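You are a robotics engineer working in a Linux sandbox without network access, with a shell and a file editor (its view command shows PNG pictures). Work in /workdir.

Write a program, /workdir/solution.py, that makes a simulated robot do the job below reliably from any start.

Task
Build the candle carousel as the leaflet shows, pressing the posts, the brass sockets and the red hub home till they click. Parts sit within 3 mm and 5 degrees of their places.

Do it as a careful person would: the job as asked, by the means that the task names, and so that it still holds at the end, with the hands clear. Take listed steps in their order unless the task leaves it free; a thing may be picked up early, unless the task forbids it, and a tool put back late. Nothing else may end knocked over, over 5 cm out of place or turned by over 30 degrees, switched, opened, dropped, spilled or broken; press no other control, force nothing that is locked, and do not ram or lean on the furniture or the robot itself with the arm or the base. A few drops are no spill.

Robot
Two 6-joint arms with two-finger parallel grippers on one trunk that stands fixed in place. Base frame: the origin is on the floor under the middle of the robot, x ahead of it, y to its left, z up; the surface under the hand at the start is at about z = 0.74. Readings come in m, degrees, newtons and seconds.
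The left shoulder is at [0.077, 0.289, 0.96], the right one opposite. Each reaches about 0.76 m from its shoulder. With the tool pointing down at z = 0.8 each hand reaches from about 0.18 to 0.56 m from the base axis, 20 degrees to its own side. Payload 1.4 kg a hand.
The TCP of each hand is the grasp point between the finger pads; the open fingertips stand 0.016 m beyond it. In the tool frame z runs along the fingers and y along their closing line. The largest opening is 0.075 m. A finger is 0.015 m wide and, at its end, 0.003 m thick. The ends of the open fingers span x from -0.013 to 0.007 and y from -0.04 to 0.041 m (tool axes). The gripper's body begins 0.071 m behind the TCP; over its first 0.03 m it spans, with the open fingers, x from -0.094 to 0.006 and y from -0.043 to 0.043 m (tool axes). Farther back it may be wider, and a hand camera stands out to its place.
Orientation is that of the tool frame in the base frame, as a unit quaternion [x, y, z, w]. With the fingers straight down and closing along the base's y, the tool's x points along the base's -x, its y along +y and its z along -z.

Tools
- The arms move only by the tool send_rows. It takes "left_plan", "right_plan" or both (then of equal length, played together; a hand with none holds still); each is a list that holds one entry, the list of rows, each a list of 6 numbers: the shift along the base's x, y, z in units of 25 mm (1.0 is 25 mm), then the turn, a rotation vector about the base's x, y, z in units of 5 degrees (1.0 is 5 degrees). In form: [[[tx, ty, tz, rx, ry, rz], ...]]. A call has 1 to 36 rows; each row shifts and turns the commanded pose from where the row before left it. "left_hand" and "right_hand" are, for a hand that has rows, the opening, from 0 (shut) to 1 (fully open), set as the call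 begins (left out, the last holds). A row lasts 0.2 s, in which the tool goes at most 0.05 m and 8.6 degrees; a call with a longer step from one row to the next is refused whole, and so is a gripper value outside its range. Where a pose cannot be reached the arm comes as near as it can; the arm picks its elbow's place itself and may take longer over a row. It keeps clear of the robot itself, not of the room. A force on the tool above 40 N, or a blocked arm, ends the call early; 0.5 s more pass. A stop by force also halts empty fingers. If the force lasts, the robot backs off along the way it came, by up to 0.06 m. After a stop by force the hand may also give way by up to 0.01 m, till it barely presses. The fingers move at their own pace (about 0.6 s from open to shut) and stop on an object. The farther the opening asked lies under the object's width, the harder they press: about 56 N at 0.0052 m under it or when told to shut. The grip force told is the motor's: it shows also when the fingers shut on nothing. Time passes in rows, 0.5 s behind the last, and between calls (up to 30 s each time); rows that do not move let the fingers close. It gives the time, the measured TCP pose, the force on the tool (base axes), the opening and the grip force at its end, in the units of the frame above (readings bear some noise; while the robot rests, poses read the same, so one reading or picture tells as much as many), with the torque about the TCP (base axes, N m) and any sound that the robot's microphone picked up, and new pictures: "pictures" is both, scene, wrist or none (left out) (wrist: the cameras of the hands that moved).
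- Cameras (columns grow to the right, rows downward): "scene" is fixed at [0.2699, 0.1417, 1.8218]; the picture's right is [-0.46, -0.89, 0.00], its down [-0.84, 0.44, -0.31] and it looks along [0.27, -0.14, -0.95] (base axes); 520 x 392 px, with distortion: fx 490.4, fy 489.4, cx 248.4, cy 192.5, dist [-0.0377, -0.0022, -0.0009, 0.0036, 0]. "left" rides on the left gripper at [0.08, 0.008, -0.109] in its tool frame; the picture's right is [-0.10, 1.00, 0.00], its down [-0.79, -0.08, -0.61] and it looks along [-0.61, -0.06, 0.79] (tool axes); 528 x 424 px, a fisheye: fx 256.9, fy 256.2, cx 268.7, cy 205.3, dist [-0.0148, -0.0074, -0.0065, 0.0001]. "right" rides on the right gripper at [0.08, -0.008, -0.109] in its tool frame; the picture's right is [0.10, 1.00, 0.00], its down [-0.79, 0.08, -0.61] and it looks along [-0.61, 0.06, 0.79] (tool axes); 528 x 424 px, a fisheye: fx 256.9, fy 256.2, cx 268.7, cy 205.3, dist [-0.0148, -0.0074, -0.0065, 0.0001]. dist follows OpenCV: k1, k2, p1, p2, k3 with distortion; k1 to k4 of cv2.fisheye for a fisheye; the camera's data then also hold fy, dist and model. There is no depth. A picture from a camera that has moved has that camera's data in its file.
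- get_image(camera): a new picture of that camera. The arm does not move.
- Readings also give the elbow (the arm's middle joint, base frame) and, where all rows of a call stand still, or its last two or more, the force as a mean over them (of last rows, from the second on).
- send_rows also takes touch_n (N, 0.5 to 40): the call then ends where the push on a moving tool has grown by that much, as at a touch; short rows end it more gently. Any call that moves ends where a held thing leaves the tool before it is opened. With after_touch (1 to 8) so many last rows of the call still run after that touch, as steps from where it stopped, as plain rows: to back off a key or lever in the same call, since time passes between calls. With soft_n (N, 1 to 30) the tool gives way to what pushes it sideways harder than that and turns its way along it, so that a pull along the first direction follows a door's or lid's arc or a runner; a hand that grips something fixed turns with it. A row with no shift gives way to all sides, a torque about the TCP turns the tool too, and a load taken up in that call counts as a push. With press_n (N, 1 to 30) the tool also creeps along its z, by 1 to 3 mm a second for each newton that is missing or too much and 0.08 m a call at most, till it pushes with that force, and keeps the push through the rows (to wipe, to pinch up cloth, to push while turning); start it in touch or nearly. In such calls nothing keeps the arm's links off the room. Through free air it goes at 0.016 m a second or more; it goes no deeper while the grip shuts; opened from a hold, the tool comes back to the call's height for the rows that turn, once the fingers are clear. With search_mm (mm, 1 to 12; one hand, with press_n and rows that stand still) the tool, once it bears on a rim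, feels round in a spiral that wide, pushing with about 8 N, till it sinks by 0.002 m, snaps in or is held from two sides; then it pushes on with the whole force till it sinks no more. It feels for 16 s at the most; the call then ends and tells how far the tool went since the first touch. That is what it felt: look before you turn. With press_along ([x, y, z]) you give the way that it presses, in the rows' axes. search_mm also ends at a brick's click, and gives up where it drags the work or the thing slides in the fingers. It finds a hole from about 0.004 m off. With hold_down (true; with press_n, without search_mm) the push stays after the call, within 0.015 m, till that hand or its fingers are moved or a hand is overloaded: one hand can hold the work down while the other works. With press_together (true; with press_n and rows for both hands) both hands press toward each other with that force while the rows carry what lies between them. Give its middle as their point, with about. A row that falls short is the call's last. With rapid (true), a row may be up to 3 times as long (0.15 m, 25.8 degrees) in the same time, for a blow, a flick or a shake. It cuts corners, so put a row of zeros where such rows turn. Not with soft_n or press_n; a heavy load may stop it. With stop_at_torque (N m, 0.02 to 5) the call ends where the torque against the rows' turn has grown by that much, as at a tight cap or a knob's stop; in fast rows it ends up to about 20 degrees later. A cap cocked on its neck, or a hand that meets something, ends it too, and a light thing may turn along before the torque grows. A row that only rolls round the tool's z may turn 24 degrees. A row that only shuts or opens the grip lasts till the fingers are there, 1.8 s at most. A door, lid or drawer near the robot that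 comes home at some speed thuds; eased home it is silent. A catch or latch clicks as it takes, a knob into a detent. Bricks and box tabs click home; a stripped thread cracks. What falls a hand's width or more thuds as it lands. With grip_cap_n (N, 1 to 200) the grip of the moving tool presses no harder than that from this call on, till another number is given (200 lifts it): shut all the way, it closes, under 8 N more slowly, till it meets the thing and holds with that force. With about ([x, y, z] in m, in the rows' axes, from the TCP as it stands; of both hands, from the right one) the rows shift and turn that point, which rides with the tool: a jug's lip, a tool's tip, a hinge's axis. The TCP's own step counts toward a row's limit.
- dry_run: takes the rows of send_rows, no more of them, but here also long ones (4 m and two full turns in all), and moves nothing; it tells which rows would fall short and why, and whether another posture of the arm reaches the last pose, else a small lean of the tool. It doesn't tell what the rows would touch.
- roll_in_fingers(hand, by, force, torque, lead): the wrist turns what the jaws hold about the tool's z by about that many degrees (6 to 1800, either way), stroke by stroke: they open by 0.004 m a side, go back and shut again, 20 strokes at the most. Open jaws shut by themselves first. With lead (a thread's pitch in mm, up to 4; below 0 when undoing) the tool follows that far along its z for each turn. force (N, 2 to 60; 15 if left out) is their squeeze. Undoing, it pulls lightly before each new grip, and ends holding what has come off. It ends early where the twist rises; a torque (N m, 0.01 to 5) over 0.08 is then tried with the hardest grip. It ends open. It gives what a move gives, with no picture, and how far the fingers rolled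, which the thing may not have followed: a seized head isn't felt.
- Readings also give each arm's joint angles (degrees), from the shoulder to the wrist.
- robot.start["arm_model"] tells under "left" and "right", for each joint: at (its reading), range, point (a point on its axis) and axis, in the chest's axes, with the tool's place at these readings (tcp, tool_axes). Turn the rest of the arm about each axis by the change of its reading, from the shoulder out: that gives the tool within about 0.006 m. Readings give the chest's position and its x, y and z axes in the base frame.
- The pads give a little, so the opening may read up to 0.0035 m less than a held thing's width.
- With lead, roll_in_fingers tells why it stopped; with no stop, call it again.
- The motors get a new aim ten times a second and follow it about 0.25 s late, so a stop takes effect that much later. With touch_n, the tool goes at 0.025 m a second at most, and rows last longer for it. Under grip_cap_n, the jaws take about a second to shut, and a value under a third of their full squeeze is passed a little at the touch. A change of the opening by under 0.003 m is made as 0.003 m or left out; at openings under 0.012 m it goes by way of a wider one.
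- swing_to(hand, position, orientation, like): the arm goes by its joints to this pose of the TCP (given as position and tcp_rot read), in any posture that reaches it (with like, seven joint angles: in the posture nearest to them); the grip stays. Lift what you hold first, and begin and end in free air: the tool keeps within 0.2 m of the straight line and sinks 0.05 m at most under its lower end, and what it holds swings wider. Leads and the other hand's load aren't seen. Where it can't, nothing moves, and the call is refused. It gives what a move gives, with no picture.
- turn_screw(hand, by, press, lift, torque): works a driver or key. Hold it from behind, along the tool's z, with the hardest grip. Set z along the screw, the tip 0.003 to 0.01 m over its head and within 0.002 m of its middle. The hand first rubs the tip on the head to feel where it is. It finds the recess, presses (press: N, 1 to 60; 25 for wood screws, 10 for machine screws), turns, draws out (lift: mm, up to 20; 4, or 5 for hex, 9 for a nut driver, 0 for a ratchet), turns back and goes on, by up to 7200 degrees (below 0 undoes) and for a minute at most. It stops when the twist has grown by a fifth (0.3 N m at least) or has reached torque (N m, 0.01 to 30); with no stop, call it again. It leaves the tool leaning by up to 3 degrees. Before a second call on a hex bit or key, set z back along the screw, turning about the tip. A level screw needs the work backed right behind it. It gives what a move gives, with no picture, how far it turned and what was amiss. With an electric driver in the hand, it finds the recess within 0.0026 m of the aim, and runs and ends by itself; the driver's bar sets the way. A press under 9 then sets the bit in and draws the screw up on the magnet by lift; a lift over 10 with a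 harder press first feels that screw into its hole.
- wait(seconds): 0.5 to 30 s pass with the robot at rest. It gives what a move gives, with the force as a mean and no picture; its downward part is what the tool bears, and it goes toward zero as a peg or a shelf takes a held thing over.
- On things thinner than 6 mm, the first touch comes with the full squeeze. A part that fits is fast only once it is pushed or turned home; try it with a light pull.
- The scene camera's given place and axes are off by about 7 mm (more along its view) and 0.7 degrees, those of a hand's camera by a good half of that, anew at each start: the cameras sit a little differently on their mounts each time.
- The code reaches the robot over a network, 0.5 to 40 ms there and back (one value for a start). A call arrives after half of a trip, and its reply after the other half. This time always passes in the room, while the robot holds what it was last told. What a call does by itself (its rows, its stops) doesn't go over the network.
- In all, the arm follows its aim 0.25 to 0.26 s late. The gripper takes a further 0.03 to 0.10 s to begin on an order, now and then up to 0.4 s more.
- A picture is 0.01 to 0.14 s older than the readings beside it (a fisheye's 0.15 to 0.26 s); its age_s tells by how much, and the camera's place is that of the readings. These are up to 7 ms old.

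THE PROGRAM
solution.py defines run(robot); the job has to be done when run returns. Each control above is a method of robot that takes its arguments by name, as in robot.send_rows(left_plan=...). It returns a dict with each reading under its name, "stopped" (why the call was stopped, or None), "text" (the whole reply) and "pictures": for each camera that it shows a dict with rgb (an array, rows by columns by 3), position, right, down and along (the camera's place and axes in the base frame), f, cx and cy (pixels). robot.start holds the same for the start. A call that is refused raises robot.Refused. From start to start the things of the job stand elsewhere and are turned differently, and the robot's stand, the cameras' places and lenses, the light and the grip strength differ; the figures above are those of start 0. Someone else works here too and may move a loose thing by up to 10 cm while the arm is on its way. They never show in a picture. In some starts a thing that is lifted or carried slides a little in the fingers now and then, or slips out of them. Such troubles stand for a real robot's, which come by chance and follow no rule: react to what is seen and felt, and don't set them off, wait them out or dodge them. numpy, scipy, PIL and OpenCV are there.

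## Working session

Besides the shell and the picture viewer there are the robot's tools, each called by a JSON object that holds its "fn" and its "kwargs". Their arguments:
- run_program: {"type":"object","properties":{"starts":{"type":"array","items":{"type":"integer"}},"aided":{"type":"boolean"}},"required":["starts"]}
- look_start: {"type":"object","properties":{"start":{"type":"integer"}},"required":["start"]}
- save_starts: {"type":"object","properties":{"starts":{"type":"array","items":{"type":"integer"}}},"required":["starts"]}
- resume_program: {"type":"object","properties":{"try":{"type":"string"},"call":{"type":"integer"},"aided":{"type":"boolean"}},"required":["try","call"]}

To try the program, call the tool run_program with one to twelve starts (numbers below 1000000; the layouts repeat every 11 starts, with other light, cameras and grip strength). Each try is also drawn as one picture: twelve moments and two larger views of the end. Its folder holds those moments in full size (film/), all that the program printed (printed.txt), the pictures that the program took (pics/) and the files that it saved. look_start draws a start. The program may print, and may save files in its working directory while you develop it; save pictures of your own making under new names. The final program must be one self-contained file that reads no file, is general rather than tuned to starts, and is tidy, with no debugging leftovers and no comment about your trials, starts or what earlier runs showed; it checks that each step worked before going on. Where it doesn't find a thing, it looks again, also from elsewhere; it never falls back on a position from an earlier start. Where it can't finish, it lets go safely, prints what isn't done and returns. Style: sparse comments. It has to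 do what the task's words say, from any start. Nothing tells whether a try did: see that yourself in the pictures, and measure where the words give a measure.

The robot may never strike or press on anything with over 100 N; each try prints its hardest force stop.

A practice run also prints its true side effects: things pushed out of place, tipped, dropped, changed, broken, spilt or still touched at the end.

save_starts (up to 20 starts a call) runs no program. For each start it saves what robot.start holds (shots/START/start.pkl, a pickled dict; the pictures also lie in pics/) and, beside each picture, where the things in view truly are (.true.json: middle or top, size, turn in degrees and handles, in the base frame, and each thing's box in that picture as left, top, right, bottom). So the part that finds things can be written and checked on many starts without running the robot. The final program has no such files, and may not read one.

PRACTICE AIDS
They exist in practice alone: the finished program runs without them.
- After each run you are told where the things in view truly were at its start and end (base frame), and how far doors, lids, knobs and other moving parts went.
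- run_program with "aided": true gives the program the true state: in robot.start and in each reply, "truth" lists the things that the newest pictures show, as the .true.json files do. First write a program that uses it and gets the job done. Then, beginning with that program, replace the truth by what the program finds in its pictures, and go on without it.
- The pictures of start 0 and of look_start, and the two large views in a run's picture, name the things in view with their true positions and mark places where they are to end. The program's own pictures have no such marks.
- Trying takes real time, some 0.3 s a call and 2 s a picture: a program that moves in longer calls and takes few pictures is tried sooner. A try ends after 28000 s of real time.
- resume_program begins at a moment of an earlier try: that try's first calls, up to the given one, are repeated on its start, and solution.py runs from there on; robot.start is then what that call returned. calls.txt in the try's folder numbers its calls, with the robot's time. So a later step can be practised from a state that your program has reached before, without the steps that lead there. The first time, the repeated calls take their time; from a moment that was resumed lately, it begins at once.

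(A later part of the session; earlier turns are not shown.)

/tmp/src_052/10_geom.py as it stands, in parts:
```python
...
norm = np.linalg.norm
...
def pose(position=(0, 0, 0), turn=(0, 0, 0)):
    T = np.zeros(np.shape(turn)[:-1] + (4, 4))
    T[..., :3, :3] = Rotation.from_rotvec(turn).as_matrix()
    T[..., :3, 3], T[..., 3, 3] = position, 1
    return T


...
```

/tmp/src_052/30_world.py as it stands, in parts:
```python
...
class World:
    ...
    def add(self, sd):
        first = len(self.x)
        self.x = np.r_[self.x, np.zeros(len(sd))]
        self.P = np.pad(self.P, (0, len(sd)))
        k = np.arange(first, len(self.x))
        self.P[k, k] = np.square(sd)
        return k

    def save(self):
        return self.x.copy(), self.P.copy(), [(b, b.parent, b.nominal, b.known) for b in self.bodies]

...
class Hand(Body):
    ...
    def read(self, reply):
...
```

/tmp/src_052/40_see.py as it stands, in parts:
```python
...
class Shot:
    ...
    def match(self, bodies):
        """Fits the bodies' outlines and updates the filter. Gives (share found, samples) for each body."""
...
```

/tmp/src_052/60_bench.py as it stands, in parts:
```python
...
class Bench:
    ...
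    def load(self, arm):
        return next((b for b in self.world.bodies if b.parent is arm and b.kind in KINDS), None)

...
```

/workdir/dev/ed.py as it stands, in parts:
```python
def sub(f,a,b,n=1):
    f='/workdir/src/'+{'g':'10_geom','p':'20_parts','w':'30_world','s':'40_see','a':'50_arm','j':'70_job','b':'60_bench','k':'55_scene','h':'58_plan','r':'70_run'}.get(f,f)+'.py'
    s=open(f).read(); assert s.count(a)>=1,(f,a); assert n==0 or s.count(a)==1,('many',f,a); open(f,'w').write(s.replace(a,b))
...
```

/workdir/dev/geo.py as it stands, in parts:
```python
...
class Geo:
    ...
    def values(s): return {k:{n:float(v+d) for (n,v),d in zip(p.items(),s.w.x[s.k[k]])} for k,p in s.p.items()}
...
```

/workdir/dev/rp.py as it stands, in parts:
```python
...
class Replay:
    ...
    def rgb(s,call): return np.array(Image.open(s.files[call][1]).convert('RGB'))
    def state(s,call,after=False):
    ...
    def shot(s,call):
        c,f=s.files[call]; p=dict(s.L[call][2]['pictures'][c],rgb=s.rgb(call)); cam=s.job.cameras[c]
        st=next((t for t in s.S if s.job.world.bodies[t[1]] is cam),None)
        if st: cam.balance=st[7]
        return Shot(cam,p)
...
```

```bash
cd /workdir; awk '/in hand/{f=1} f' runs/054_start605/notes.txt | cut -c1-150 | awk '{k=$1" "$2" "$3" "substr($4,1,4)} k!=p || $2!="fit" {print} {p=k}' | head -60; cd dev; export OMP_NUM_THREADS=1; cat > /tmp/t73.py <<'E'
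from rp import *
R=Replay('054_start605'); ims=[]
for c in (57,59,60,62):
    im=cv2.resize(R.rgb(c),None,fx=3,fy=3,interpolation=cv2.INTER_CUBIC)
    S=[s for s in R.snap if s[0]==c]; S=S[1:2] if c>=60 else S[:1]
    for n,cam,label,uv,wt,plain in S:
        for u,a,pl in zip(uv,wt,plain): cv2.circle(im,tuple(int(v) for v in np.round((u+0.5)*3-0.5)),2,(0,255,255) if a>0.5 else (0,0,255) if pl else (255,0,255),-1)
    ims.append(im[0:800,600:1000])
Image.fromarray(np.hstack(ims)).save('/workdir/view/a.png')
E
PYTHONPATH=.:$PYTHONPATH python3 /tmp/t73.py; sed -n '/def match/,/def candidates/p' ../src/40_see.py; sed -n '/def mishaps/,/def track/p;/def fit(/,/def mishaps/p' ../src/60_bench.py
```

```text
52 in hand [-0.01 -0.80 0.03 -0.52 0.36 0.01] 0.865
52 aim [20.7] -0.72
52 outlook left 2.84 60
52 route 2 0 1
53 withdraw [14.9 -0.3 37.1]
55   fit right post:0.79/76 s0.2
55 carried 0.157 0.785
55 route 3 0 18
57   fit right post:0.85/75 s0.3
57 carried 0.264 0.852
59   fit right post:0.59/72 s0.3
59 carried 0.584 0.59
60   fit right base:0.92/82 s1.8
60   fit right post:0.75/74 s0.3
62   fit right base:0.91/105 s1.3
62   fit right post:0.46/64 s0.6
64   fit right base:0.91/103 s0.9
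64   fit right post:0.68/68 s0.4
65   fit left base:0.70/137 s1.6
65   fit left post:0.88/69 s1.1
65 hover [-1.2 -2.2 -4.6 -0.4 0.5 -0.1] 1.19
68   fit right base:0.90/108 s1.2
68   fit right post:0.76/70 s1.3
68 hover [-1.5 0.3 -3.9 -0.1 0.4 0.2] 1.26
73   fit right base:0.89/106 s1.3
73   fit right post:0.53/68 s0.4
74   fit left base:0.66/129 s1.2
74   fit left post:0.86/73 s0.8
74 hover [-1.3 -0.6 -4.1 -0.3 0.3 0.1] 0.384
74 aligned [-0.04 0.38 0.70 -0.01 -0.04 0.13] -3.39
75 dip [0.4 0.7 3.0 0.1 -0.2 0.1]
76 push 19 [0.07 0.11] [456.2 -0.0 857.3] False
76 pushed [2.9 2.7 11.9 0.6 -0.9 0.1]
77 down [2.3 2.1 0.0 0.3 -0.6 0.1]
78 REPLY None {'heard': 'snap'}
78 push 19 [2.4 2.3] [456.0 -0.1 855.4] True
78 seated [2.3 2.1 0.5 0.2 -0.4 0.1] [-0.06 -0.79 0.12 -0.53 0.22 0.22]
82   fit right base:0.92/53 post:0.76/108 s1.3
83   fit left base:0.68/116 post:0.88/82 s1.2
83 placed post [-0.06 0.19 -0.06 0.11 0.43 -0.00] 0.882 [459.2 5.0 762.0]
83 withdraw [-0.0 0.0 4.0]
84 route 3 0 5
86 withdraw [70.7 55.7 -0.0]
87 route 3 0 3
90   fit scene base:0.89/75 post:0.42/2 s1.8
91   fit left base:0.82/126 post:0.84/57 s2.4
92   fit right base:0.88/151 post:0.71/28 s3.0
92 route 2 0 1
93 route 2 0 1
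    def match(self, bodies):
        """Fits the bodies' outlines and updates the filter. Gives (share found, samples) for each body."""
        world = self.world
        prior = world.x.copy()
        values, vectors = np.linalg.eigh(world.P)
        L = vectors[:, values > 1e-14] * np.sqrt(values[values > 1e-14])
        o = self.outline(bodies)
        if o is None:
            return [(0.0, 0)] * len(bodies)
        y = self.search(o, L)
        for widths in ((2.0, 1.5, 1.2), (1.2, 0.9, 0.8, 0.8)):
            world.x = prior + L @ y
            o = self.outline(bodies)
            if o is None:
                world.x = prior
                return [(0.0, 0)] * len(bodies)
            offsets, merit = self.edges(o)
            H = (o['normal'][:, None] @ o['J'])[:, 0] @ L
            # Blur and shading swell and shift each outline by a fraction of a pixel.
            swell = 0.4 * (o['colour'][:, None] == np.unique(o['colour']))
            owners = o['owner'][:, None] == np.arange(len(bodies))
            H = np.hstack([H, swell, 0.2 * owners * o['normal'][:, :1], 0.2 * owners * o['normal'][:, 1:]])
            z = start = np.r_[y, np.zeros(H.shape[1] - len(y))]
            for width in widths:
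                near = merit * np.exp(-0.5 * ((offsets - H @ (z - start)) / width) ** 2)
                weight = near.sum(0) / (near.sum(0) + 0.08)
                seen = (near * offsets).sum(0) / (near.sum(0) + 1e-12)
                A = np.eye(len(z)) + H.T @ (H * weight[:, None])
                z = np.linalg.solve(A, H.T @ (weight * (seen + H @ start)))
            y = z[:L.shape[1]]
        world.x = prior + L @ y
        world.P = L @ np.linalg.inv(A)[:len(y), :len(y)] @ L.T
        self.surprise = norm(y)
        inner = o['uv'] - o['normal'] * np.array([1.5, 3])[:, None, None]
        good = weight * (0.3 + 0.7 * ramp(self.colour_at(o['colour'], inner).max(0), 0.1, 0.5))
        shaded = lookup(self.dark, inner).min(0) * (o['colour'] != 'hole')
        counts = (np.where(o['plain'], 0.3, 1) * (1 - 0.9 * shaded))[:, None] * owners
        self.last = o, weight, seen, H @ (z - start)
        return list(zip(good @ counts / (counts.sum(0) + 1e-9), counts.sum(0)))

    def candidates(self, body, resting, region, yaws):
    def fit(self, shot, bodies):
        """Matches a group. Gives the share of its outlines that was found (None if out of view) and each body's."""
        saved, shares, quality = self.world.save(), {}, None
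        while bodies:
            result = shot.match(bodies)
            note('fit', shot, bodies, result)
            shares.update({b: share for b, (share, count) in zip(bodies, result) if count > 10})
            total = sum(count for _, count in result)
            if quality is None and total > 12:
                quality = sum(share * count for share, count in result) / total - 0.05 * max(shot.surprise - 6, 0)
            bad = [b for b in bodies if shares.get(b, 1) < 0.35]
            if total > 12 and quality >= 0.35 and not bad:
                break
            self.world.restore(saved)
            if total <= 12 or quality < 0.35:
                break
            bodies = [b for b in bodies if b not in bad]
        return quality, shares

    def mishaps(self, shot, thing, quality, shares):
    def mishaps(self, shot, thing, quality, shares):
        """Sets the state, turn by turn, to what may have befallen a thing."""
        rotor, viewer = self.turntable, shot.camera.parent
        if thing.parent is not self.table:
            self.slide(thing, np.array([3, 1, 3, 1, 4, 1]))
            yield
            held, down = thing.local(), -thing.parent.pose()[2, :3]
            sunk = [shifted(held, down * depth * MM) for depth in (8, 16, 24, 32, 42, 52, 62, 72, 82, -8)]
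            sunk = [T for T in sunk if overhang(thing, inverse(T)) < 8 * MM]
            swung = [pose(PAD, (0, angle * DEG, 0)) @ pose(-PAD) @ T for T in [held] + sunk * (thing.parent is viewer)
                     for angle in (15, -15, 30, -30, 45, -45, 60, -60)]
            for T in sunk + (swung if quality < 0.55 else []):
                thing.put(thing.parent, T, np.zeros(6))
                self.slide(thing, np.array([3, 2, 3, 2, 4, 2]))
                yield
            return
        if viewer and viewer.other.gripping and not viewer.gripping:
            # The working camera has just seen the thing, so it is rather the watching arm that is off.
            self.world.P[viewer.scatter, viewer.scatter] += (0.8 * DEG) ** 2
            yield
        thing.loosen(spread(7, 0, 0, 3))
        if rotor.parent is thing:
            rotor.loosen(spread(0, 0, 0, 8))
        yield
        if rotor.parent is thing and any(share < 0.5 for body, share in shares.items() if body.rides_on(rotor)):
            shot.match([b for b in thing.group() if not b.rides_on(rotor)])
            turn = shot.best_turn(self.hub if self.hub.parent is rotor else rotor, 360)[0]
            rotor.put(thing, rotor.local() @ place(yaw=turn), spread(0.3, 0.3, 0.5, 4))
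            yield

    def track(self, shot, thing, seeking=True):
```

View /workdir/view/a.png

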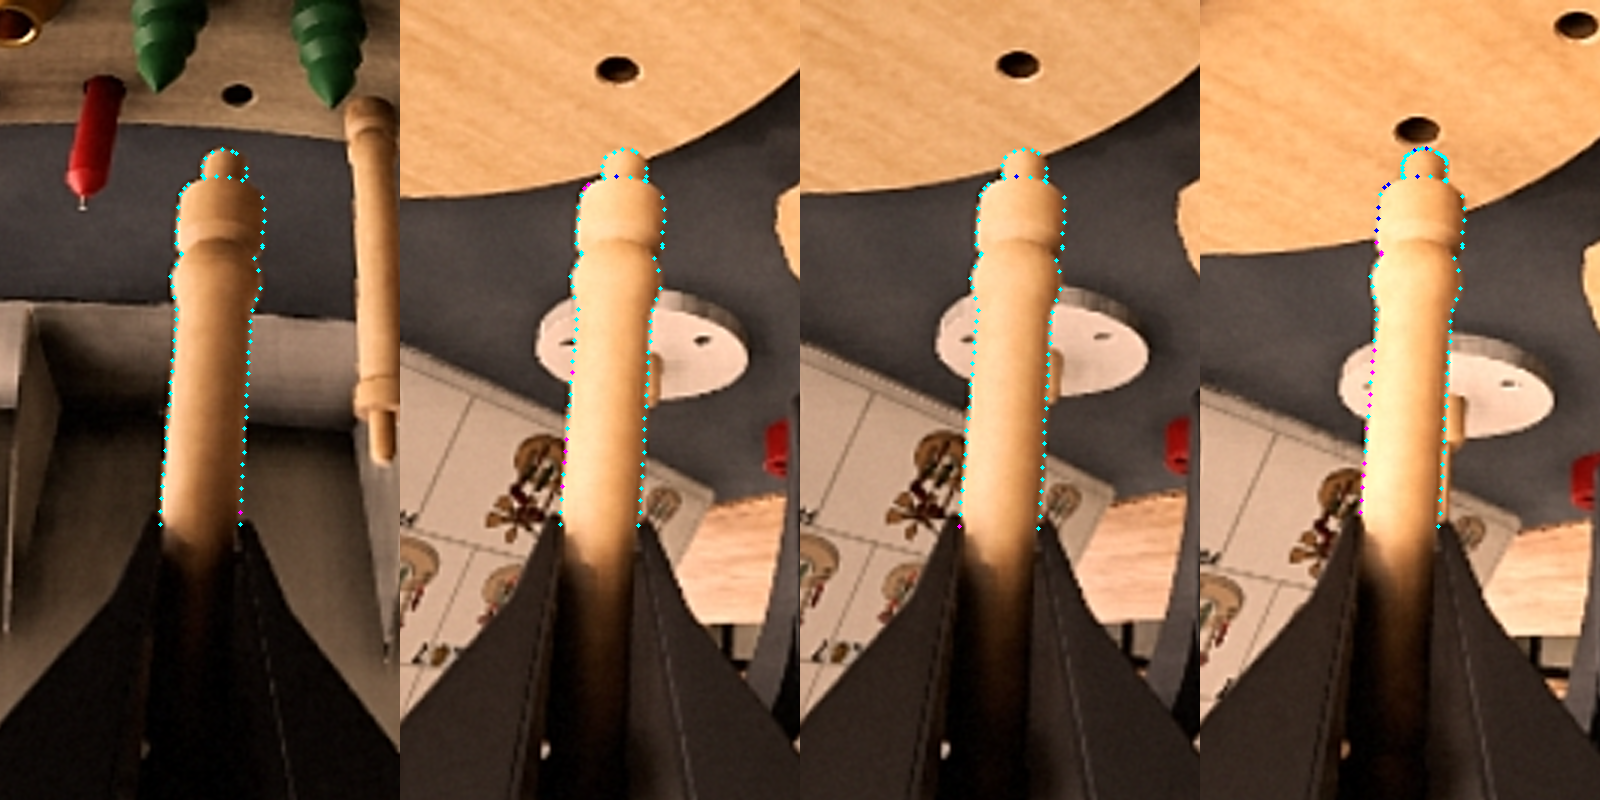

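```bash
cd /workdir/dev; sed -n '1,/def outline/p' ../src/40_see.py; sed -n '/def edges/,/def search/p' ../src/40_see.py; python3 - <<'E'
from PIL import Image
import numpy as np
for f in ('053_start605/pics/067_right','053_start605/pics/071_right','053_start610/pics/079_right','053_start610/pics/083_right'):
    im=np.array(Image.open(f'/workdir/runs/{f}.png').convert('RGB'))
    print(f); 
    for y in (80,130,160): print(' ',y,[tuple(int(v) for v in im[y,x]) for x in range(254,284,5)])
E
```

```text
# ---------------------------------------------------------------- seeing

def lookup(image, uv):
    flat = np.ascontiguousarray(uv.reshape(-1, uv.shape[-2], 2), np.float32)
    found = cv2.remap(image, flat, None, cv2.INTER_LINEAR, borderMode=cv2.BORDER_REPLICATE)
    return found.reshape(uv.shape[:-1] + image.shape[2:])


class Shot:
    """A picture, its colour maps, and the matching of known shapes against it."""

    def __init__(self, camera, picture):
        self.camera, self.world, self.lens = camera, camera.world, picture
        self.height, self.width = picture['rgb'].shape[:2]
        rgb = cv2.GaussianBlur(picture['rgb'].astype(np.float32), (0, 0), 0.6)
        if not hasattr(camera, 'balance'):
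            camera.balance = self.white_balance(rgb)
        rgb *= camera.balance
        logs = np.log(rgb + 15)
        grey = rgb.mean(2)
        bleached = 1 + 1.5 * ramp(grey, 170, 235)
        a, b = (logs[..., 0] - logs[..., 1]) * bleached, (logs[..., 1] - logs[..., 2]) * bleached
        closed = cv2.morphologyEx(rgb[..., 0], cv2.MORPH_CLOSE, np.ones((25, 25), np.uint8))
        self.maps = {
            'wood': (ramp(a + b, 0.06, 0.25) * ramp(b - 0.45 * a, -0.06, 0.03) * ramp(a, -0.08, -0.01)
                     * ramp(grey, 15, 40)),
            'brass': ramp(a + b, 0.35, 0.8) * ramp(b - 0.6 * a, -0.05, 0.1),
            'red': ramp(a - 1.6 * np.maximum(b, 0), 0.04, 0.22),
            'green': ramp(-a, 0.1, 0.25) * ramp(b, -0.05, 0.05),
            'white': ramp(rgb.min(2), 90, 150) * ramp(np.abs(a + b) / bleached, 0.35, 0.2),
            'hole': ramp(1 - rgb[..., 0] / (closed + 1), 0.12, 0.5),
        }
        glare = 0.7 * ramp(picture['rgb'].min(2).astype(np.float32), 215, 240)
        for name in ('wood', 'brass'):
            self.maps[name] = np.maximum(self.maps[name], glare)
        self.maps['rim'] = self.maps['wood']
        self.dark = ramp(rgb.max(2), 45, 20)
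        self.tones = np.dstack([grey, 1.2 * (rgb[..., 0] - rgb[..., 1]), 1.2 * (rgb[..., 1] - rgb[..., 2])])

    def white_balance(self, rgb):
        """Gains that give the bare table top, the commonest colour there, its usual bluish grey and enough light."""
        x, y = np.meshgrid(np.linspace(0.25, 0.6, 25), np.linspace(-0.5, 0.35, 50))
        points = np.c_[x.ravel(), y.ravel(), np.full(x.size, TABLE)]
        uv, seen = self.project(points)
        colours = lookup(rgb, uv)[seen & ~trace(self.world, self.camera, self.camera.pose()[:3, 3], points, True)[0]]
        logs = np.log(colours[(np.ptp(colours, axis=1) < 0.4 * colours.max(1)) & (abs(colours.mean(1) - 105) < 80)])
        if len(logs) < 40:
            return np.ones(3, np.float32)
        tints = np.c_[logs[:, 1] / 0.3, (logs - logs[:, 1:2]) / 0.05]
        alike = norm(tints[:, None] - tints, axis=2) < 1
        table = np.exp(np.median(logs[alike[alike.sum(1).argmax()]], axis=0))
        gains = np.clip((np.array([0.93, 1, 1.08]) * table[1] / table) ** 0.8, 0.85, 1.18)
        return (gains * np.clip(72 / table[1], 1, 2.2)).astype(np.float32)

    def still(self):
        """Fixes the camera where it is, so that the picture can still be used when the arm has moved on."""
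        self.camera = Body(self.world, 'still', nominal=self.camera.pose())
        return self

    def project(self, points, T=None):
        """Pixels of base-frame points, and which of them fall within the picture."""
        return project(self.lens, apply(inverse(self.camera.pose() if T is None else T), points))

    def outline(self, bodies, spacing=3.0):
    def edges(self, o):
        """Candidate edges along each sample's normal: their offsets in pixels and their merits."""
        s = np.arange(-8, 8.1, 0.5)
        line = o['uv'] + o['normal'] * s[:, None, None]
        tangent = o['normal'][:, ::-1] * [0.7, -0.7]
        tones = (lookup(self.tones, line + tangent) + lookup(self.tones, line - tangent)) / 2
        own = self.colour_at(o['colour'], line)
        step = norm(tones[2:] - tones[:-2], axis=2)
        low, middle, high = step[3:-5], step[4:-4], step[5:-3]
        offsets = s[5:-5, None] + 0.25 * (high - low) / np.maximum(2 * middle - low - high, 1e-6)
        inside, outside = np.maximum(own[1:-9], own[2:-8]), np.minimum(own[9:-1], own[10:])
        inside = np.maximum(inside, 0.5 * lookup(self.dark, line[1:-9]))
        strength = ramp(middle / (tones[5:-5, :, 0] + 40), 0.015, 0.12)
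        merit = strength * (0.1 + 0.9 * inside) * np.where(o['plain'], 0.4, 1 - 0.75 * outside)
        darker = tones[3:-7, :, 0] < tones[7:-3, :, 0]
        merit *= (middle >= low) & (middle > high) & (darker | (o['colour'] != 'hole'))
        return np.where(merit > 0, offsets, 0), merit

    def match(self, bodies):
        """Fits the bodies' outlines and updates the filter. Gives (share found, samples) for each body."""
        world = self.world
        prior = world.x.copy()
        values, vectors = np.linalg.eigh(world.P)
        L = vectors[:, values > 1e-14] * np.sqrt(values[values > 1e-14])
        o = self.outline(bodies)
        if o is None:
            return [(0.0, 0)] * len(bodies)
        y = self.search(o, L)
        for widths in ((2.0, 1.5, 1.2), (1.2, 0.9, 0.8, 0.8)):
            world.x = prior + L @ y
            o = self.outline(bodies)
            if o is None:
                world.x = prior
                return [(0.0, 0)] * len(bodies)
            offsets, merit = self.edges(o)
            H = (o['normal'][:, None] @ o['J'])[:, 0] @ L
            # Blur and shading swell and shift each outline by a fraction of a pixel.
            swell = 0.4 * (o['colour'][:, None] == np.unique(o['colour']))
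            owners = o['owner'][:, None] == np.arange(len(bodies))
            H = np.hstack([H, swell, 0.2 * owners * o['normal'][:, :1], 0.2 * owners * o['normal'][:, 1:]])
            z = start = np.r_[y, np.zeros(H.shape[1] - len(y))]
            for width in widths:
                near = merit * np.exp(-0.5 * ((offsets - H @ (z - start)) / width) ** 2)
                weight = near.sum(0) / (near.sum(0) + 0.08)
                seen = (near * offsets).sum(0) / (near.sum(0) + 1e-12)
                A = np.eye(len(z)) + H.T @ (H * weight[:, None])
                z = np.linalg.solve(A, H.T @ (weight * (seen + H @ start)))
            y = z[:L.shape[1]]
        world.x = prior + L @ y
        world.P = L @ np.linalg.inv(A)[:len(y), :len(y)] @ L.T
        self.surprise = norm(y)
        inner = o['uv'] - o['normal'] * np.array([1.5, 3])[:, None, None]
        good = weight * (0.3 + 0.7 * ramp(self.colour_at(o['colour'], inner).max(0), 0.1, 0.5))
        shaded = lookup(self.dark, inner).min(0) * (o['colour'] != 'hole')
        counts = (np.where(o['plain'], 0.3, 1) * (1 - 0.9 * shaded))[:, None] * owners
        self.last = o, weight, seen, H @ (z - start)
        return list(zip(good @ counts / (counts.sum(0) + 1e-9), counts.sum(0)))

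    def candidates(self, body, resting, region, yaws):
        """Likely poses of a body that rests on a level face, by the footprints of its colours."""
        cell, half = 3 * MM, 60
        x, y = np.meshgrid(np.arange(region[0] - 0.16, region[1] + 0.16, cell),
                           np.arange(region[2] - 0.16, region[3] + 0.16, cell))
        layers = {}
        for part in body.group():
            T = resting @ inverse(body.pose()) @ part.pose()
            for solid in part.solids:
                if solid.colour not in (None, 'hole'):
                    corners = apply(T, np.vstack([solid.a, solid.b]))
                    hull = cv2.convexHull((corners[:, :2] / cell * 16).astype(np.int32))
                    colour = solid.colour.replace('rim', 'wood' if T[2, 2] < 0.9 else 'white')
                    footprint, heights = layers.setdefault(colour, (np.zeros((2 * half + 1,) * 2, np.uint8), []))
                    cv2.fillConvexPoly(footprint, hull + 16 * half, 1, shift=4)
                    heights.append((corners[:, 2].mean(), cv2.contourArea(hull) + 1))
        scores, total = np.zeros((len(yaws),) + x.shape, np.float32), 0
        with left_out(body):
            floor = ground(self.world, np.c_[x.ravel(), y.ravel(), np.zeros(x.size)])
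            for colour, (footprint, heights) in layers.items():
                heights, areas = np.transpose(heights)
                shown = self.evidence(colour, (floor + UP * (heights @ areas / areas.sum())).reshape(x.shape + (3,)))
                away = cv2.distanceTransform(1 - footprint, cv2.DIST_L2, 3)
                ring = (away > 2) & (away < 7)
                kernel = (footprint / footprint.sum() - ring / ring.sum()).astype(np.float32)
                share = footprint.sum() ** 0.3
                total += share
                for i, yaw in enumerate(yaws):
                    turned = cv2.warpAffine(kernel, cv2.getRotationMatrix2D((half, half), -yaw, 1), kernel.shape)
                    scores[i] += share * cv2.filter2D(shown, -1, turned, borderType=cv2.BORDER_CONSTANT)
        best = scores.max(0) * ((x > region[0]) & (x < region[1]) & (y > region[2]) & (y < region[3]))
        found = []
        for _ in range(3):
            i, j = np.unravel_index(best.argmax(), best.shape)
            here = scores[:, max(i - 1, 0):i + 2, max(j - 1, 0):j + 2].max((1, 2)) / total * (best[i, j] > 0)
            while here.max() > max(0.7 * best[i, j] / total, 0.1):
                yaw = yaws[here.argmax()] * DEG
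                found.append((here.max(), pose(floor[i * x.shape[1] + j], UP * yaw) @ resting))
                here[np.abs(wrap(np.array(yaws) * DEG - yaw)) < 40 * DEG] = 0
            best[np.hypot(x - x[i, j], y - y[i, j]) < 0.025] = 0
        return found

    def evidence(self, colour, grid):
        """How much the picture speaks for an unknown thing of this colour at each point of a grid."""
        uv, seen = self.project(grid)
        hidden, behind = (a.reshape(seen.shape) for a in
                          trace(self.world, self.camera, self.camera.pose()[:3, 3], grid.reshape(-1, 3)))
        tones = np.clip(lookup(self.tones, uv) + [0, 60, 60], 0, 255).astype(np.uint8)
        usual = cv2.medianBlur(tones, 21).astype(np.float32)
        odd = ramp(norm(tones - usual, axis=2) / (usual[..., 0] + 40), 0.04, 0.22)
        shown = lookup(self.maps[colour], uv)
        alike = (behind == colour) | (behind == 'wood') & (colour == 'brass')
        return (np.where(alike, odd * (0.5 + 0.5 * shown) - 0.25, shown - 0.4) * (seen & ~hidden)).astype(np.float32)

    def best_turn(self, body, period):
        """The turn about a body's axis that best explains its holes and riders, and its score."""
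        spots = np.array([(0, 0, 0), (2, 0, 0), (-2, 0, 0), (0, 2, 0), (0, -2, 0)]) * MM
        to_body, marks, colours = inverse(body.pose()), [], []
        riders = [b for b in body.group() if b.parent is body and b.known]
        holes = [(body, s) for s in body.solids if s.colour == 'hole']
        for part, solid in holes + [(b, b.solids[1]) for b in riders if b.kind in ('tree', 'vane')]:
            middle = apply(to_body @ part.pose(), solid.middle)
            if part is not body or all(norm(b.local()[:2, 3] - middle[:2]) > 5 * MM for b in riders):
                marks += list(middle + spots)
                colours += [solid.colour] * len(spots)
        turns = np.arange(-period // 2, period // 2)
        points = np.concatenate([apply(body.pose() @ place(yaw=t), np.array(marks)) for t in turns])
        uv, seen = self.project(points)
        seen &= ~trace(self.world, self.camera, self.camera.pose()[:3, 3], points, robot_only=True)[0]
        shown = self.colour_at(np.array(colours), uv.reshape(len(turns), -1, 2))
        scores = np.where(seen.reshape(shown.shape), shown, 0.15).mean(1)
        best = (scores - 0.0004 * np.abs(turns)).argmax()
        return turns[best], scores[best]


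def project(lens, points):
    x, y, z = np.moveaxis(points, -1, 0)
    k = lens['dist']
    if lens['model'] == 'fisheye':
        radius = np.hypot(x, y) + 1e-12
        angle = np.arctan2(radius, z)
        t = np.minimum(angle, 1.3) ** 2
        scale = angle * (1 + t * (k[0] + t * (k[1] + t * (k[2] + t * k[3])))) / radius
        u, v, seen = x * scale, y * scale, angle < 1.02
    else:
        x, y = x / np.maximum(z, 0.01), y / np.maximum(z, 0.01)
        t = np.minimum(x * x + y * y, 1)
        scale = 1 + t * (k[0] + t * (k[1] + t * k[4]))
        u = x * scale + 2 * k[2] * x * y + k[3] * (t + 2 * x * x)
        v = y * scale + 2 * k[3] * x * y + k[2] * (t + 2 * y * y)
        seen = z > 0
    u, v = u * lens['f'] + lens['cx'], v * lens['fy'] + lens['cy']
    height, width = lens['rgb'].shape[:2]
    return np.stack([u, v], -1), seen & (u > 4) & (v > 4) & (u < width - 5) & (v < height - 5)


def ground(world, points):
    """The points under these on the table top, or on the flat things that stand on it."""
    points = points * [1, 1, 0] + UP * TABLE
    for body in world.bodies:
        T = body.pose() if body.kind in ('tray', 'rack', 'base', 'turntable') and body.present() else None
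        if T is not None and T[2, 2] > 0.99 and T[2, 3] < TABLE + 0.04:
            solid = body.solids[body.kind == 'turntable']
            top = apply(T, UP * solid.high[2])[2]
            over = solid.distance(apply(inverse(T), points) * [1, 1, 0] + UP * solid.middle[2]) < 0
            points[over, 2] = np.maximum(points[over, 2], top)
    return points


def trace(world, camera, eye, points, robot_only=False):
    """Which points are hidden from the eye, and the colour that lies behind each."""
    distances = norm(points - eye, axis=1)
    rays = (points - eye) / distances[:, None]
    first, behind = np.full(len(points), np.inf), np.full(len(points), '', 'U8')
    for body in world.bodies:
        robot = body.kind in ('hand', 'finger')
        if not body.solids or not body.present() or (camera.kind == 'still' if robot else robot_only):
            continue
        T = body.pose()
        local_eye, local_rays = (eye - T[:3, 3]) @ T[:3, :3], rays @ T[:3, :3]
        for solid in body.solids[:2] if body is camera.parent else body.solids:
            to_middle = solid.middle - local_eye
            passing = to_middle @ to_middle - np.maximum(local_rays @ to_middle, 0) ** 2
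            k = np.flatnonzero(passing < (solid.size + 3 * MM) ** 2)
            if solid.hides and len(k):
                depth = solid.hit(local_eye, local_rays[k], 1.5 * MM if robot else 0)
                nearer = depth < first[k]
                first[k[nearer]], behind[k[nearer]] = depth[nearer], solid.colour or ''
        if body.kind == 'hand' and body is not camera.parent:
            middles, radii = body.links(body.true_joints())
            along = rays @ (middles - eye).T
            inside = (along > 0) & (norm(middles - eye, axis=1) ** 2 - along ** 2 < radii ** 2)
            first = np.minimum(first, np.where(inside, along, np.inf).min(1))
    return first < distances - 2.5 * MM, behind


053_start605/pics/067_right
  80 [(84, 74, 69), (80, 59, 40), (255, 232, 171), (255, 220, 156), (255, 197, 124), (241, 166, 97)]
  130 [(51, 44, 36), (255, 240, 182), (254, 232, 179), (255, 214, 150), (250, 176, 106), (189, 117, 61)]
  160 [(234, 191, 138), (255, 246, 192), (255, 227, 170), (255, 199, 130), (226, 151, 87), (138, 78, 30)]
053_start605/pics/071_right
  80 [(73, 65, 60), (71, 50, 33), (255, 198, 146), (249, 186, 129), (229, 165, 103), (204, 141, 83)]
  130 [(38, 29, 24), (254, 205, 155), (253, 198, 152), (241, 182, 126), (213, 149, 87), (164, 102, 55)]
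  160 [(215, 168, 127), (255, 206, 161), (251, 191, 143), (231, 170, 111), (189, 124, 68), (121, 67, 25)]
053_start610/pics/079_right
  80 [(74, 75, 73), (73, 72, 71), (255, 246, 206), (255, 240, 189), (255, 225, 167), (252, 214, 153)]
  130 [(64, 62, 59), (64, 59, 51), (255, 251, 208), (255, 242, 196), (253, 215, 156), (220, 172, 110)]
  160 [(158, 146, 124), (255, 249, 202), (255, 248, 206), (254, 224, 170), (231, 189, 123), (180, 131, 77)]
053_start610/pics/083_right
  80 [(71, 72, 69), (66, 67, 65), (243, 225, 188), (255, 223, 176), (241, 207, 154), (233, 198, 140)]
  130 [(59, 59, 55), (58, 55, 46), (251, 232, 189), (255, 226, 183), (236, 198, 143), (201, 159, 100)]
  160 [(148, 135, 115), (255, 235, 190), (255, 229, 189), (241, 208, 158), (214, 173, 113), (172, 128, 75)]
```

```bash
cd /workdir/dev; export OMP_NUM_THREADS=1; cat lib.py | head -20; cat > /tmp/t74.py <<'E'
from rp import *
import sys
run,step,tag=sys.argv[1],int(sys.argv[2]),sys.argv[3]
R=Replay(run); out=[]; seen=set()
firsts=[]
for t in R.S:
    key=(t[0],t[2][0])
    if key not in seen and t[0] in R.files and t[4] is not None: seen.add(key); firsts.append(t)
S=R.S
for t in firsts[::step]:
    R.S=[t]+S
    try:
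        bodies=R.state(t[0]); sh=R.shot(t[0])
        if sh.camera is not R.job.world.bodies[t[1]]: continue
        res=sh.match(bodies)
    except Exception as e: continue
    for b,(s,c) in zip(bodies,res):
        if c>12: out.append((run,t[0],b.kind,b.parent.kind=='hand',float(s),b.pose()[:3,3].copy()))
pickle.dump(out,open(f'/tmp/q_{tag}_{run}.pkl','wb'))
E
nproc; RUNS="054_start605:1 054_start610:1 047_start123:5 047_start125:5 047_start127:5 047_start129:5 047_start131:5 047_start133:5 050_start134:5 050_start136:4 052_start142:2 052_start150:2"
go() { for r in $RUNS; do echo ${r%:*} ${r#*:} $1; done | PYTHONPATH=.:$PYTHONPATH xargs -P 4 -L1 timeout 200 python3 /tmp/t74.py; }
time go old
python3 - <<'E'
from ed import *
sub('s', "        closed = cv2.morphologyEx(", "        # Where red is clipped, it is truly no weaker than green.\n        a = np.where(picture['rgb'][..., 0] > 245, np.maximum(a, 0), a)\n        closed = cv2.morphologyEx(") if 0 else None
p='/workdir/src/40_see.py'; t=open(p).read(); old="        closed = cv2.morphologyEx("
assert t.count(old)==1
open(p,'w').write(t.replace(old,"        # Where red is clipped, it is truly no weaker than green.\n        a = np.where(picture['rgb'][..., 0] > 245, np.maximum(a, 0), a)\n"+old))
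E
time go new
python3 - <<'E'
import pickle,glob,numpy as np,collections
D=collections.defaultdict(list)
for f in glob.glob('/tmp/q_old_*.pkl'):
    o={x[:3]+(i,):x for i,x in enumerate(pickle.load(open(f,'rb')))}; n=pickle.load(open(f.replace('old','new'),'rb'))
    by=collections.defaultdict(list)
    for x in n: by[x[:3]].append(x)
    for x in o.values():
        if by[x[:3]]:
            y=min(by[x[:3]],key=lambda y:np.linalg.norm(y[5]-x[5])); D[(x[2],x[3])].append((x[4],y[4],np.linalg.norm(y[5]-x[5])*1000))
            if x[0].startswith('054') and x[2]=='post' and x[3]: print(x[0],x[1],'%.2f -> %.2f'%(x[4],y[4]),end=' | ')
print()
for k,v in sorted(D.items()):
    v=np.array(v); d=v[:,1]-v[:,0]; print(k,len(v),'old p5 %.2f new p5 %.2f'%(np.percentile(v[:,0],5),np.percentile(v[:,1],5)),'gain max %.2f loss max %.2f'%(d.max(),-d.min()),'shift max %.2f mm'%v[:,2].max())
E
```

```text
import glob, pickle, sys, os
sys.path.insert(0,'/workdir/dev')
from vw import *
for f in sorted(glob.glob('/workdir/src/[0-9]*.py')): exec(compile(open(f).read(),f,'exec'))
np.set_printoptions(precision=2,suppress=True,linewidth=190)
def overlay(shot,bodies,scale=2,rgb=None,wire=False):
    im=cv2.resize(shot.lens['rgb'],None,fx=scale,fy=scale,interpolation=cv2.INTER_CUBIC) if rgb is None else rgb
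    P=lambda u:tuple(int(v) for v in np.round((np.array(u)+0.5)*scale-0.5))
    if wire:
        for b in bodies:
            for s in b.solids:
                k=s.outline(apply(inverse(b.pose()),shot.camera.pose()[:3,3]))
                for a,c in zip(s.a[k],s.b[k]):
                    uv,ok=shot.project(apply(b.pose(),np.linspace(a,c,8)))
                    for i in range(7):
                        if ok[i] and ok[i+1]: cv2.line(im,P(uv[i]),P(uv[i+1]),(0,255,255),1)
        return im
    o=shot.outline(bodies)
    if o is None: return im
    off,m=shot.edges(o); w=(m*np.exp(-0.5*(off/0.9)**2)).sum(0)
1
054_start605 52 0.86 -> 0.87 | 054_start605 55 0.79 -> 0.86 | 054_start605 57 0.85 -> 0.85 | 054_start605 59 0.59 -> 0.79 | 054_start610 49 0.86 -> 0.86 | 054_start610 52 0.85 -> 0.85 | 054_start610 54 0.73 -> 0.82 | 054_start610 56 0.71 -> 0.73 | 
('bar', False) 185 old p5 0.63 new p5 0.63 gain max 0.01 loss max 0.01 shift max 0.10 mm
('bar', True) 12 old p5 0.73 new p5 0.73 gain max 0.00 loss max -0.00 shift max 0.00 mm
('base', False) 340 old p5 0.66 new p5 0.66 gain max 0.07 loss max 0.01 shift max 0.11 mm
('candle', False) 375 old p5 0.80 new p5 0.80 gain max 0.02 loss max 0.01 shift max 0.11 mm
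('candle', True) 13 old p5 0.85 new p5 0.85 gain max 0.00 loss max -0.00 shift max 0.00 mm
('hub', False) 105 old p5 0.58 new p5 0.58 gain max 0.01 loss max 0.00 shift max 0.07 mm
('hub', True) 11 old p5 0.81 new p5 0.81 gain max 0.00 loss max -0.00 shift max 0.00 mm
('post', False) 483 old p5 0.70 new p5 0.71 gain max 0.22 loss max 0.00 shift max 0.12 mm
('post', True) 29 old p5 0.65 new p5 0.69 gain max 0.20 loss max -0.00 shift max 0.10 mm
('rack', False) 27 old p5 0.71 new p5 0.71 gain max 0.00 loss max 0.00 shift max 0.00 mm
('socket', False) 282 old p5 0.54 new p5 0.54 gain max 0.04 loss max 0.01 shift max 0.06 mm
('socket', True) 26 old p5 0.70 new p5 0.70 gain max 0.02 loss max 0.00 shift max 0.07 mm
('tray', False) 99 old p5 0.69 new p5 0.69 gain max 0.01 loss max 0.01 shift max 0.02 mm
('tree', False) 435 old p5 0.52 new p5 0.52 gain max 0.05 loss max 0.01 shift max 0.06 mm
('tree', True) 24 old p5 0.54 new p5 0.54 gain max 0.02 loss max -0.00 shift max 0.23 mm
('turntable', False) 212 old p5 0.58 new p5 0.58 gain max 0.05 loss max 0.04 shift max 0.08 mm
('turntable', True) 15 old p5 0.79 new p5 0.79 gain max 0.00 loss max -0.00 shift max 0.00 mm
('vane', False) 326 old p5 0.53 new p5 0.53 gain max 0.10 loss max 0.01 shift max 0.07 mm
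('vane', True) 31 old p5 0.79 new p5 0.79 gain max 0.00 loss max 0.00 shift max 0.00 mm
real	1m14.879s
user	2m20.035s
sys	0m4.404s

real	1m13.272s
user	2m18.407s
sys	0m3.116s
```

```bash
cd /workdir/dev; python3 final.py /workdir/solution.py; cp /workdir/solution.py /tmp/final_v4.py; diff /tmp/final_v3.py /tmp/final_v4.py; wc -l /workdir/solution.py; python3 -c "import ast;ast.parse(open('/workdir/solution.py').read())"; ls /workdir/runs | tail -5
```

```text
unused def run
2390 lines; longest 120 over 130: []
558a559,560
>         # Where red is clipped, it is truly no weaker than green.
>         a = np.where(picture['rgb'][..., 0] > 245, np.maximum(a, 0), a)
2389 /workdir/solution.py
053_start609
053_start610
053_start611
054_start605
054_start610
```

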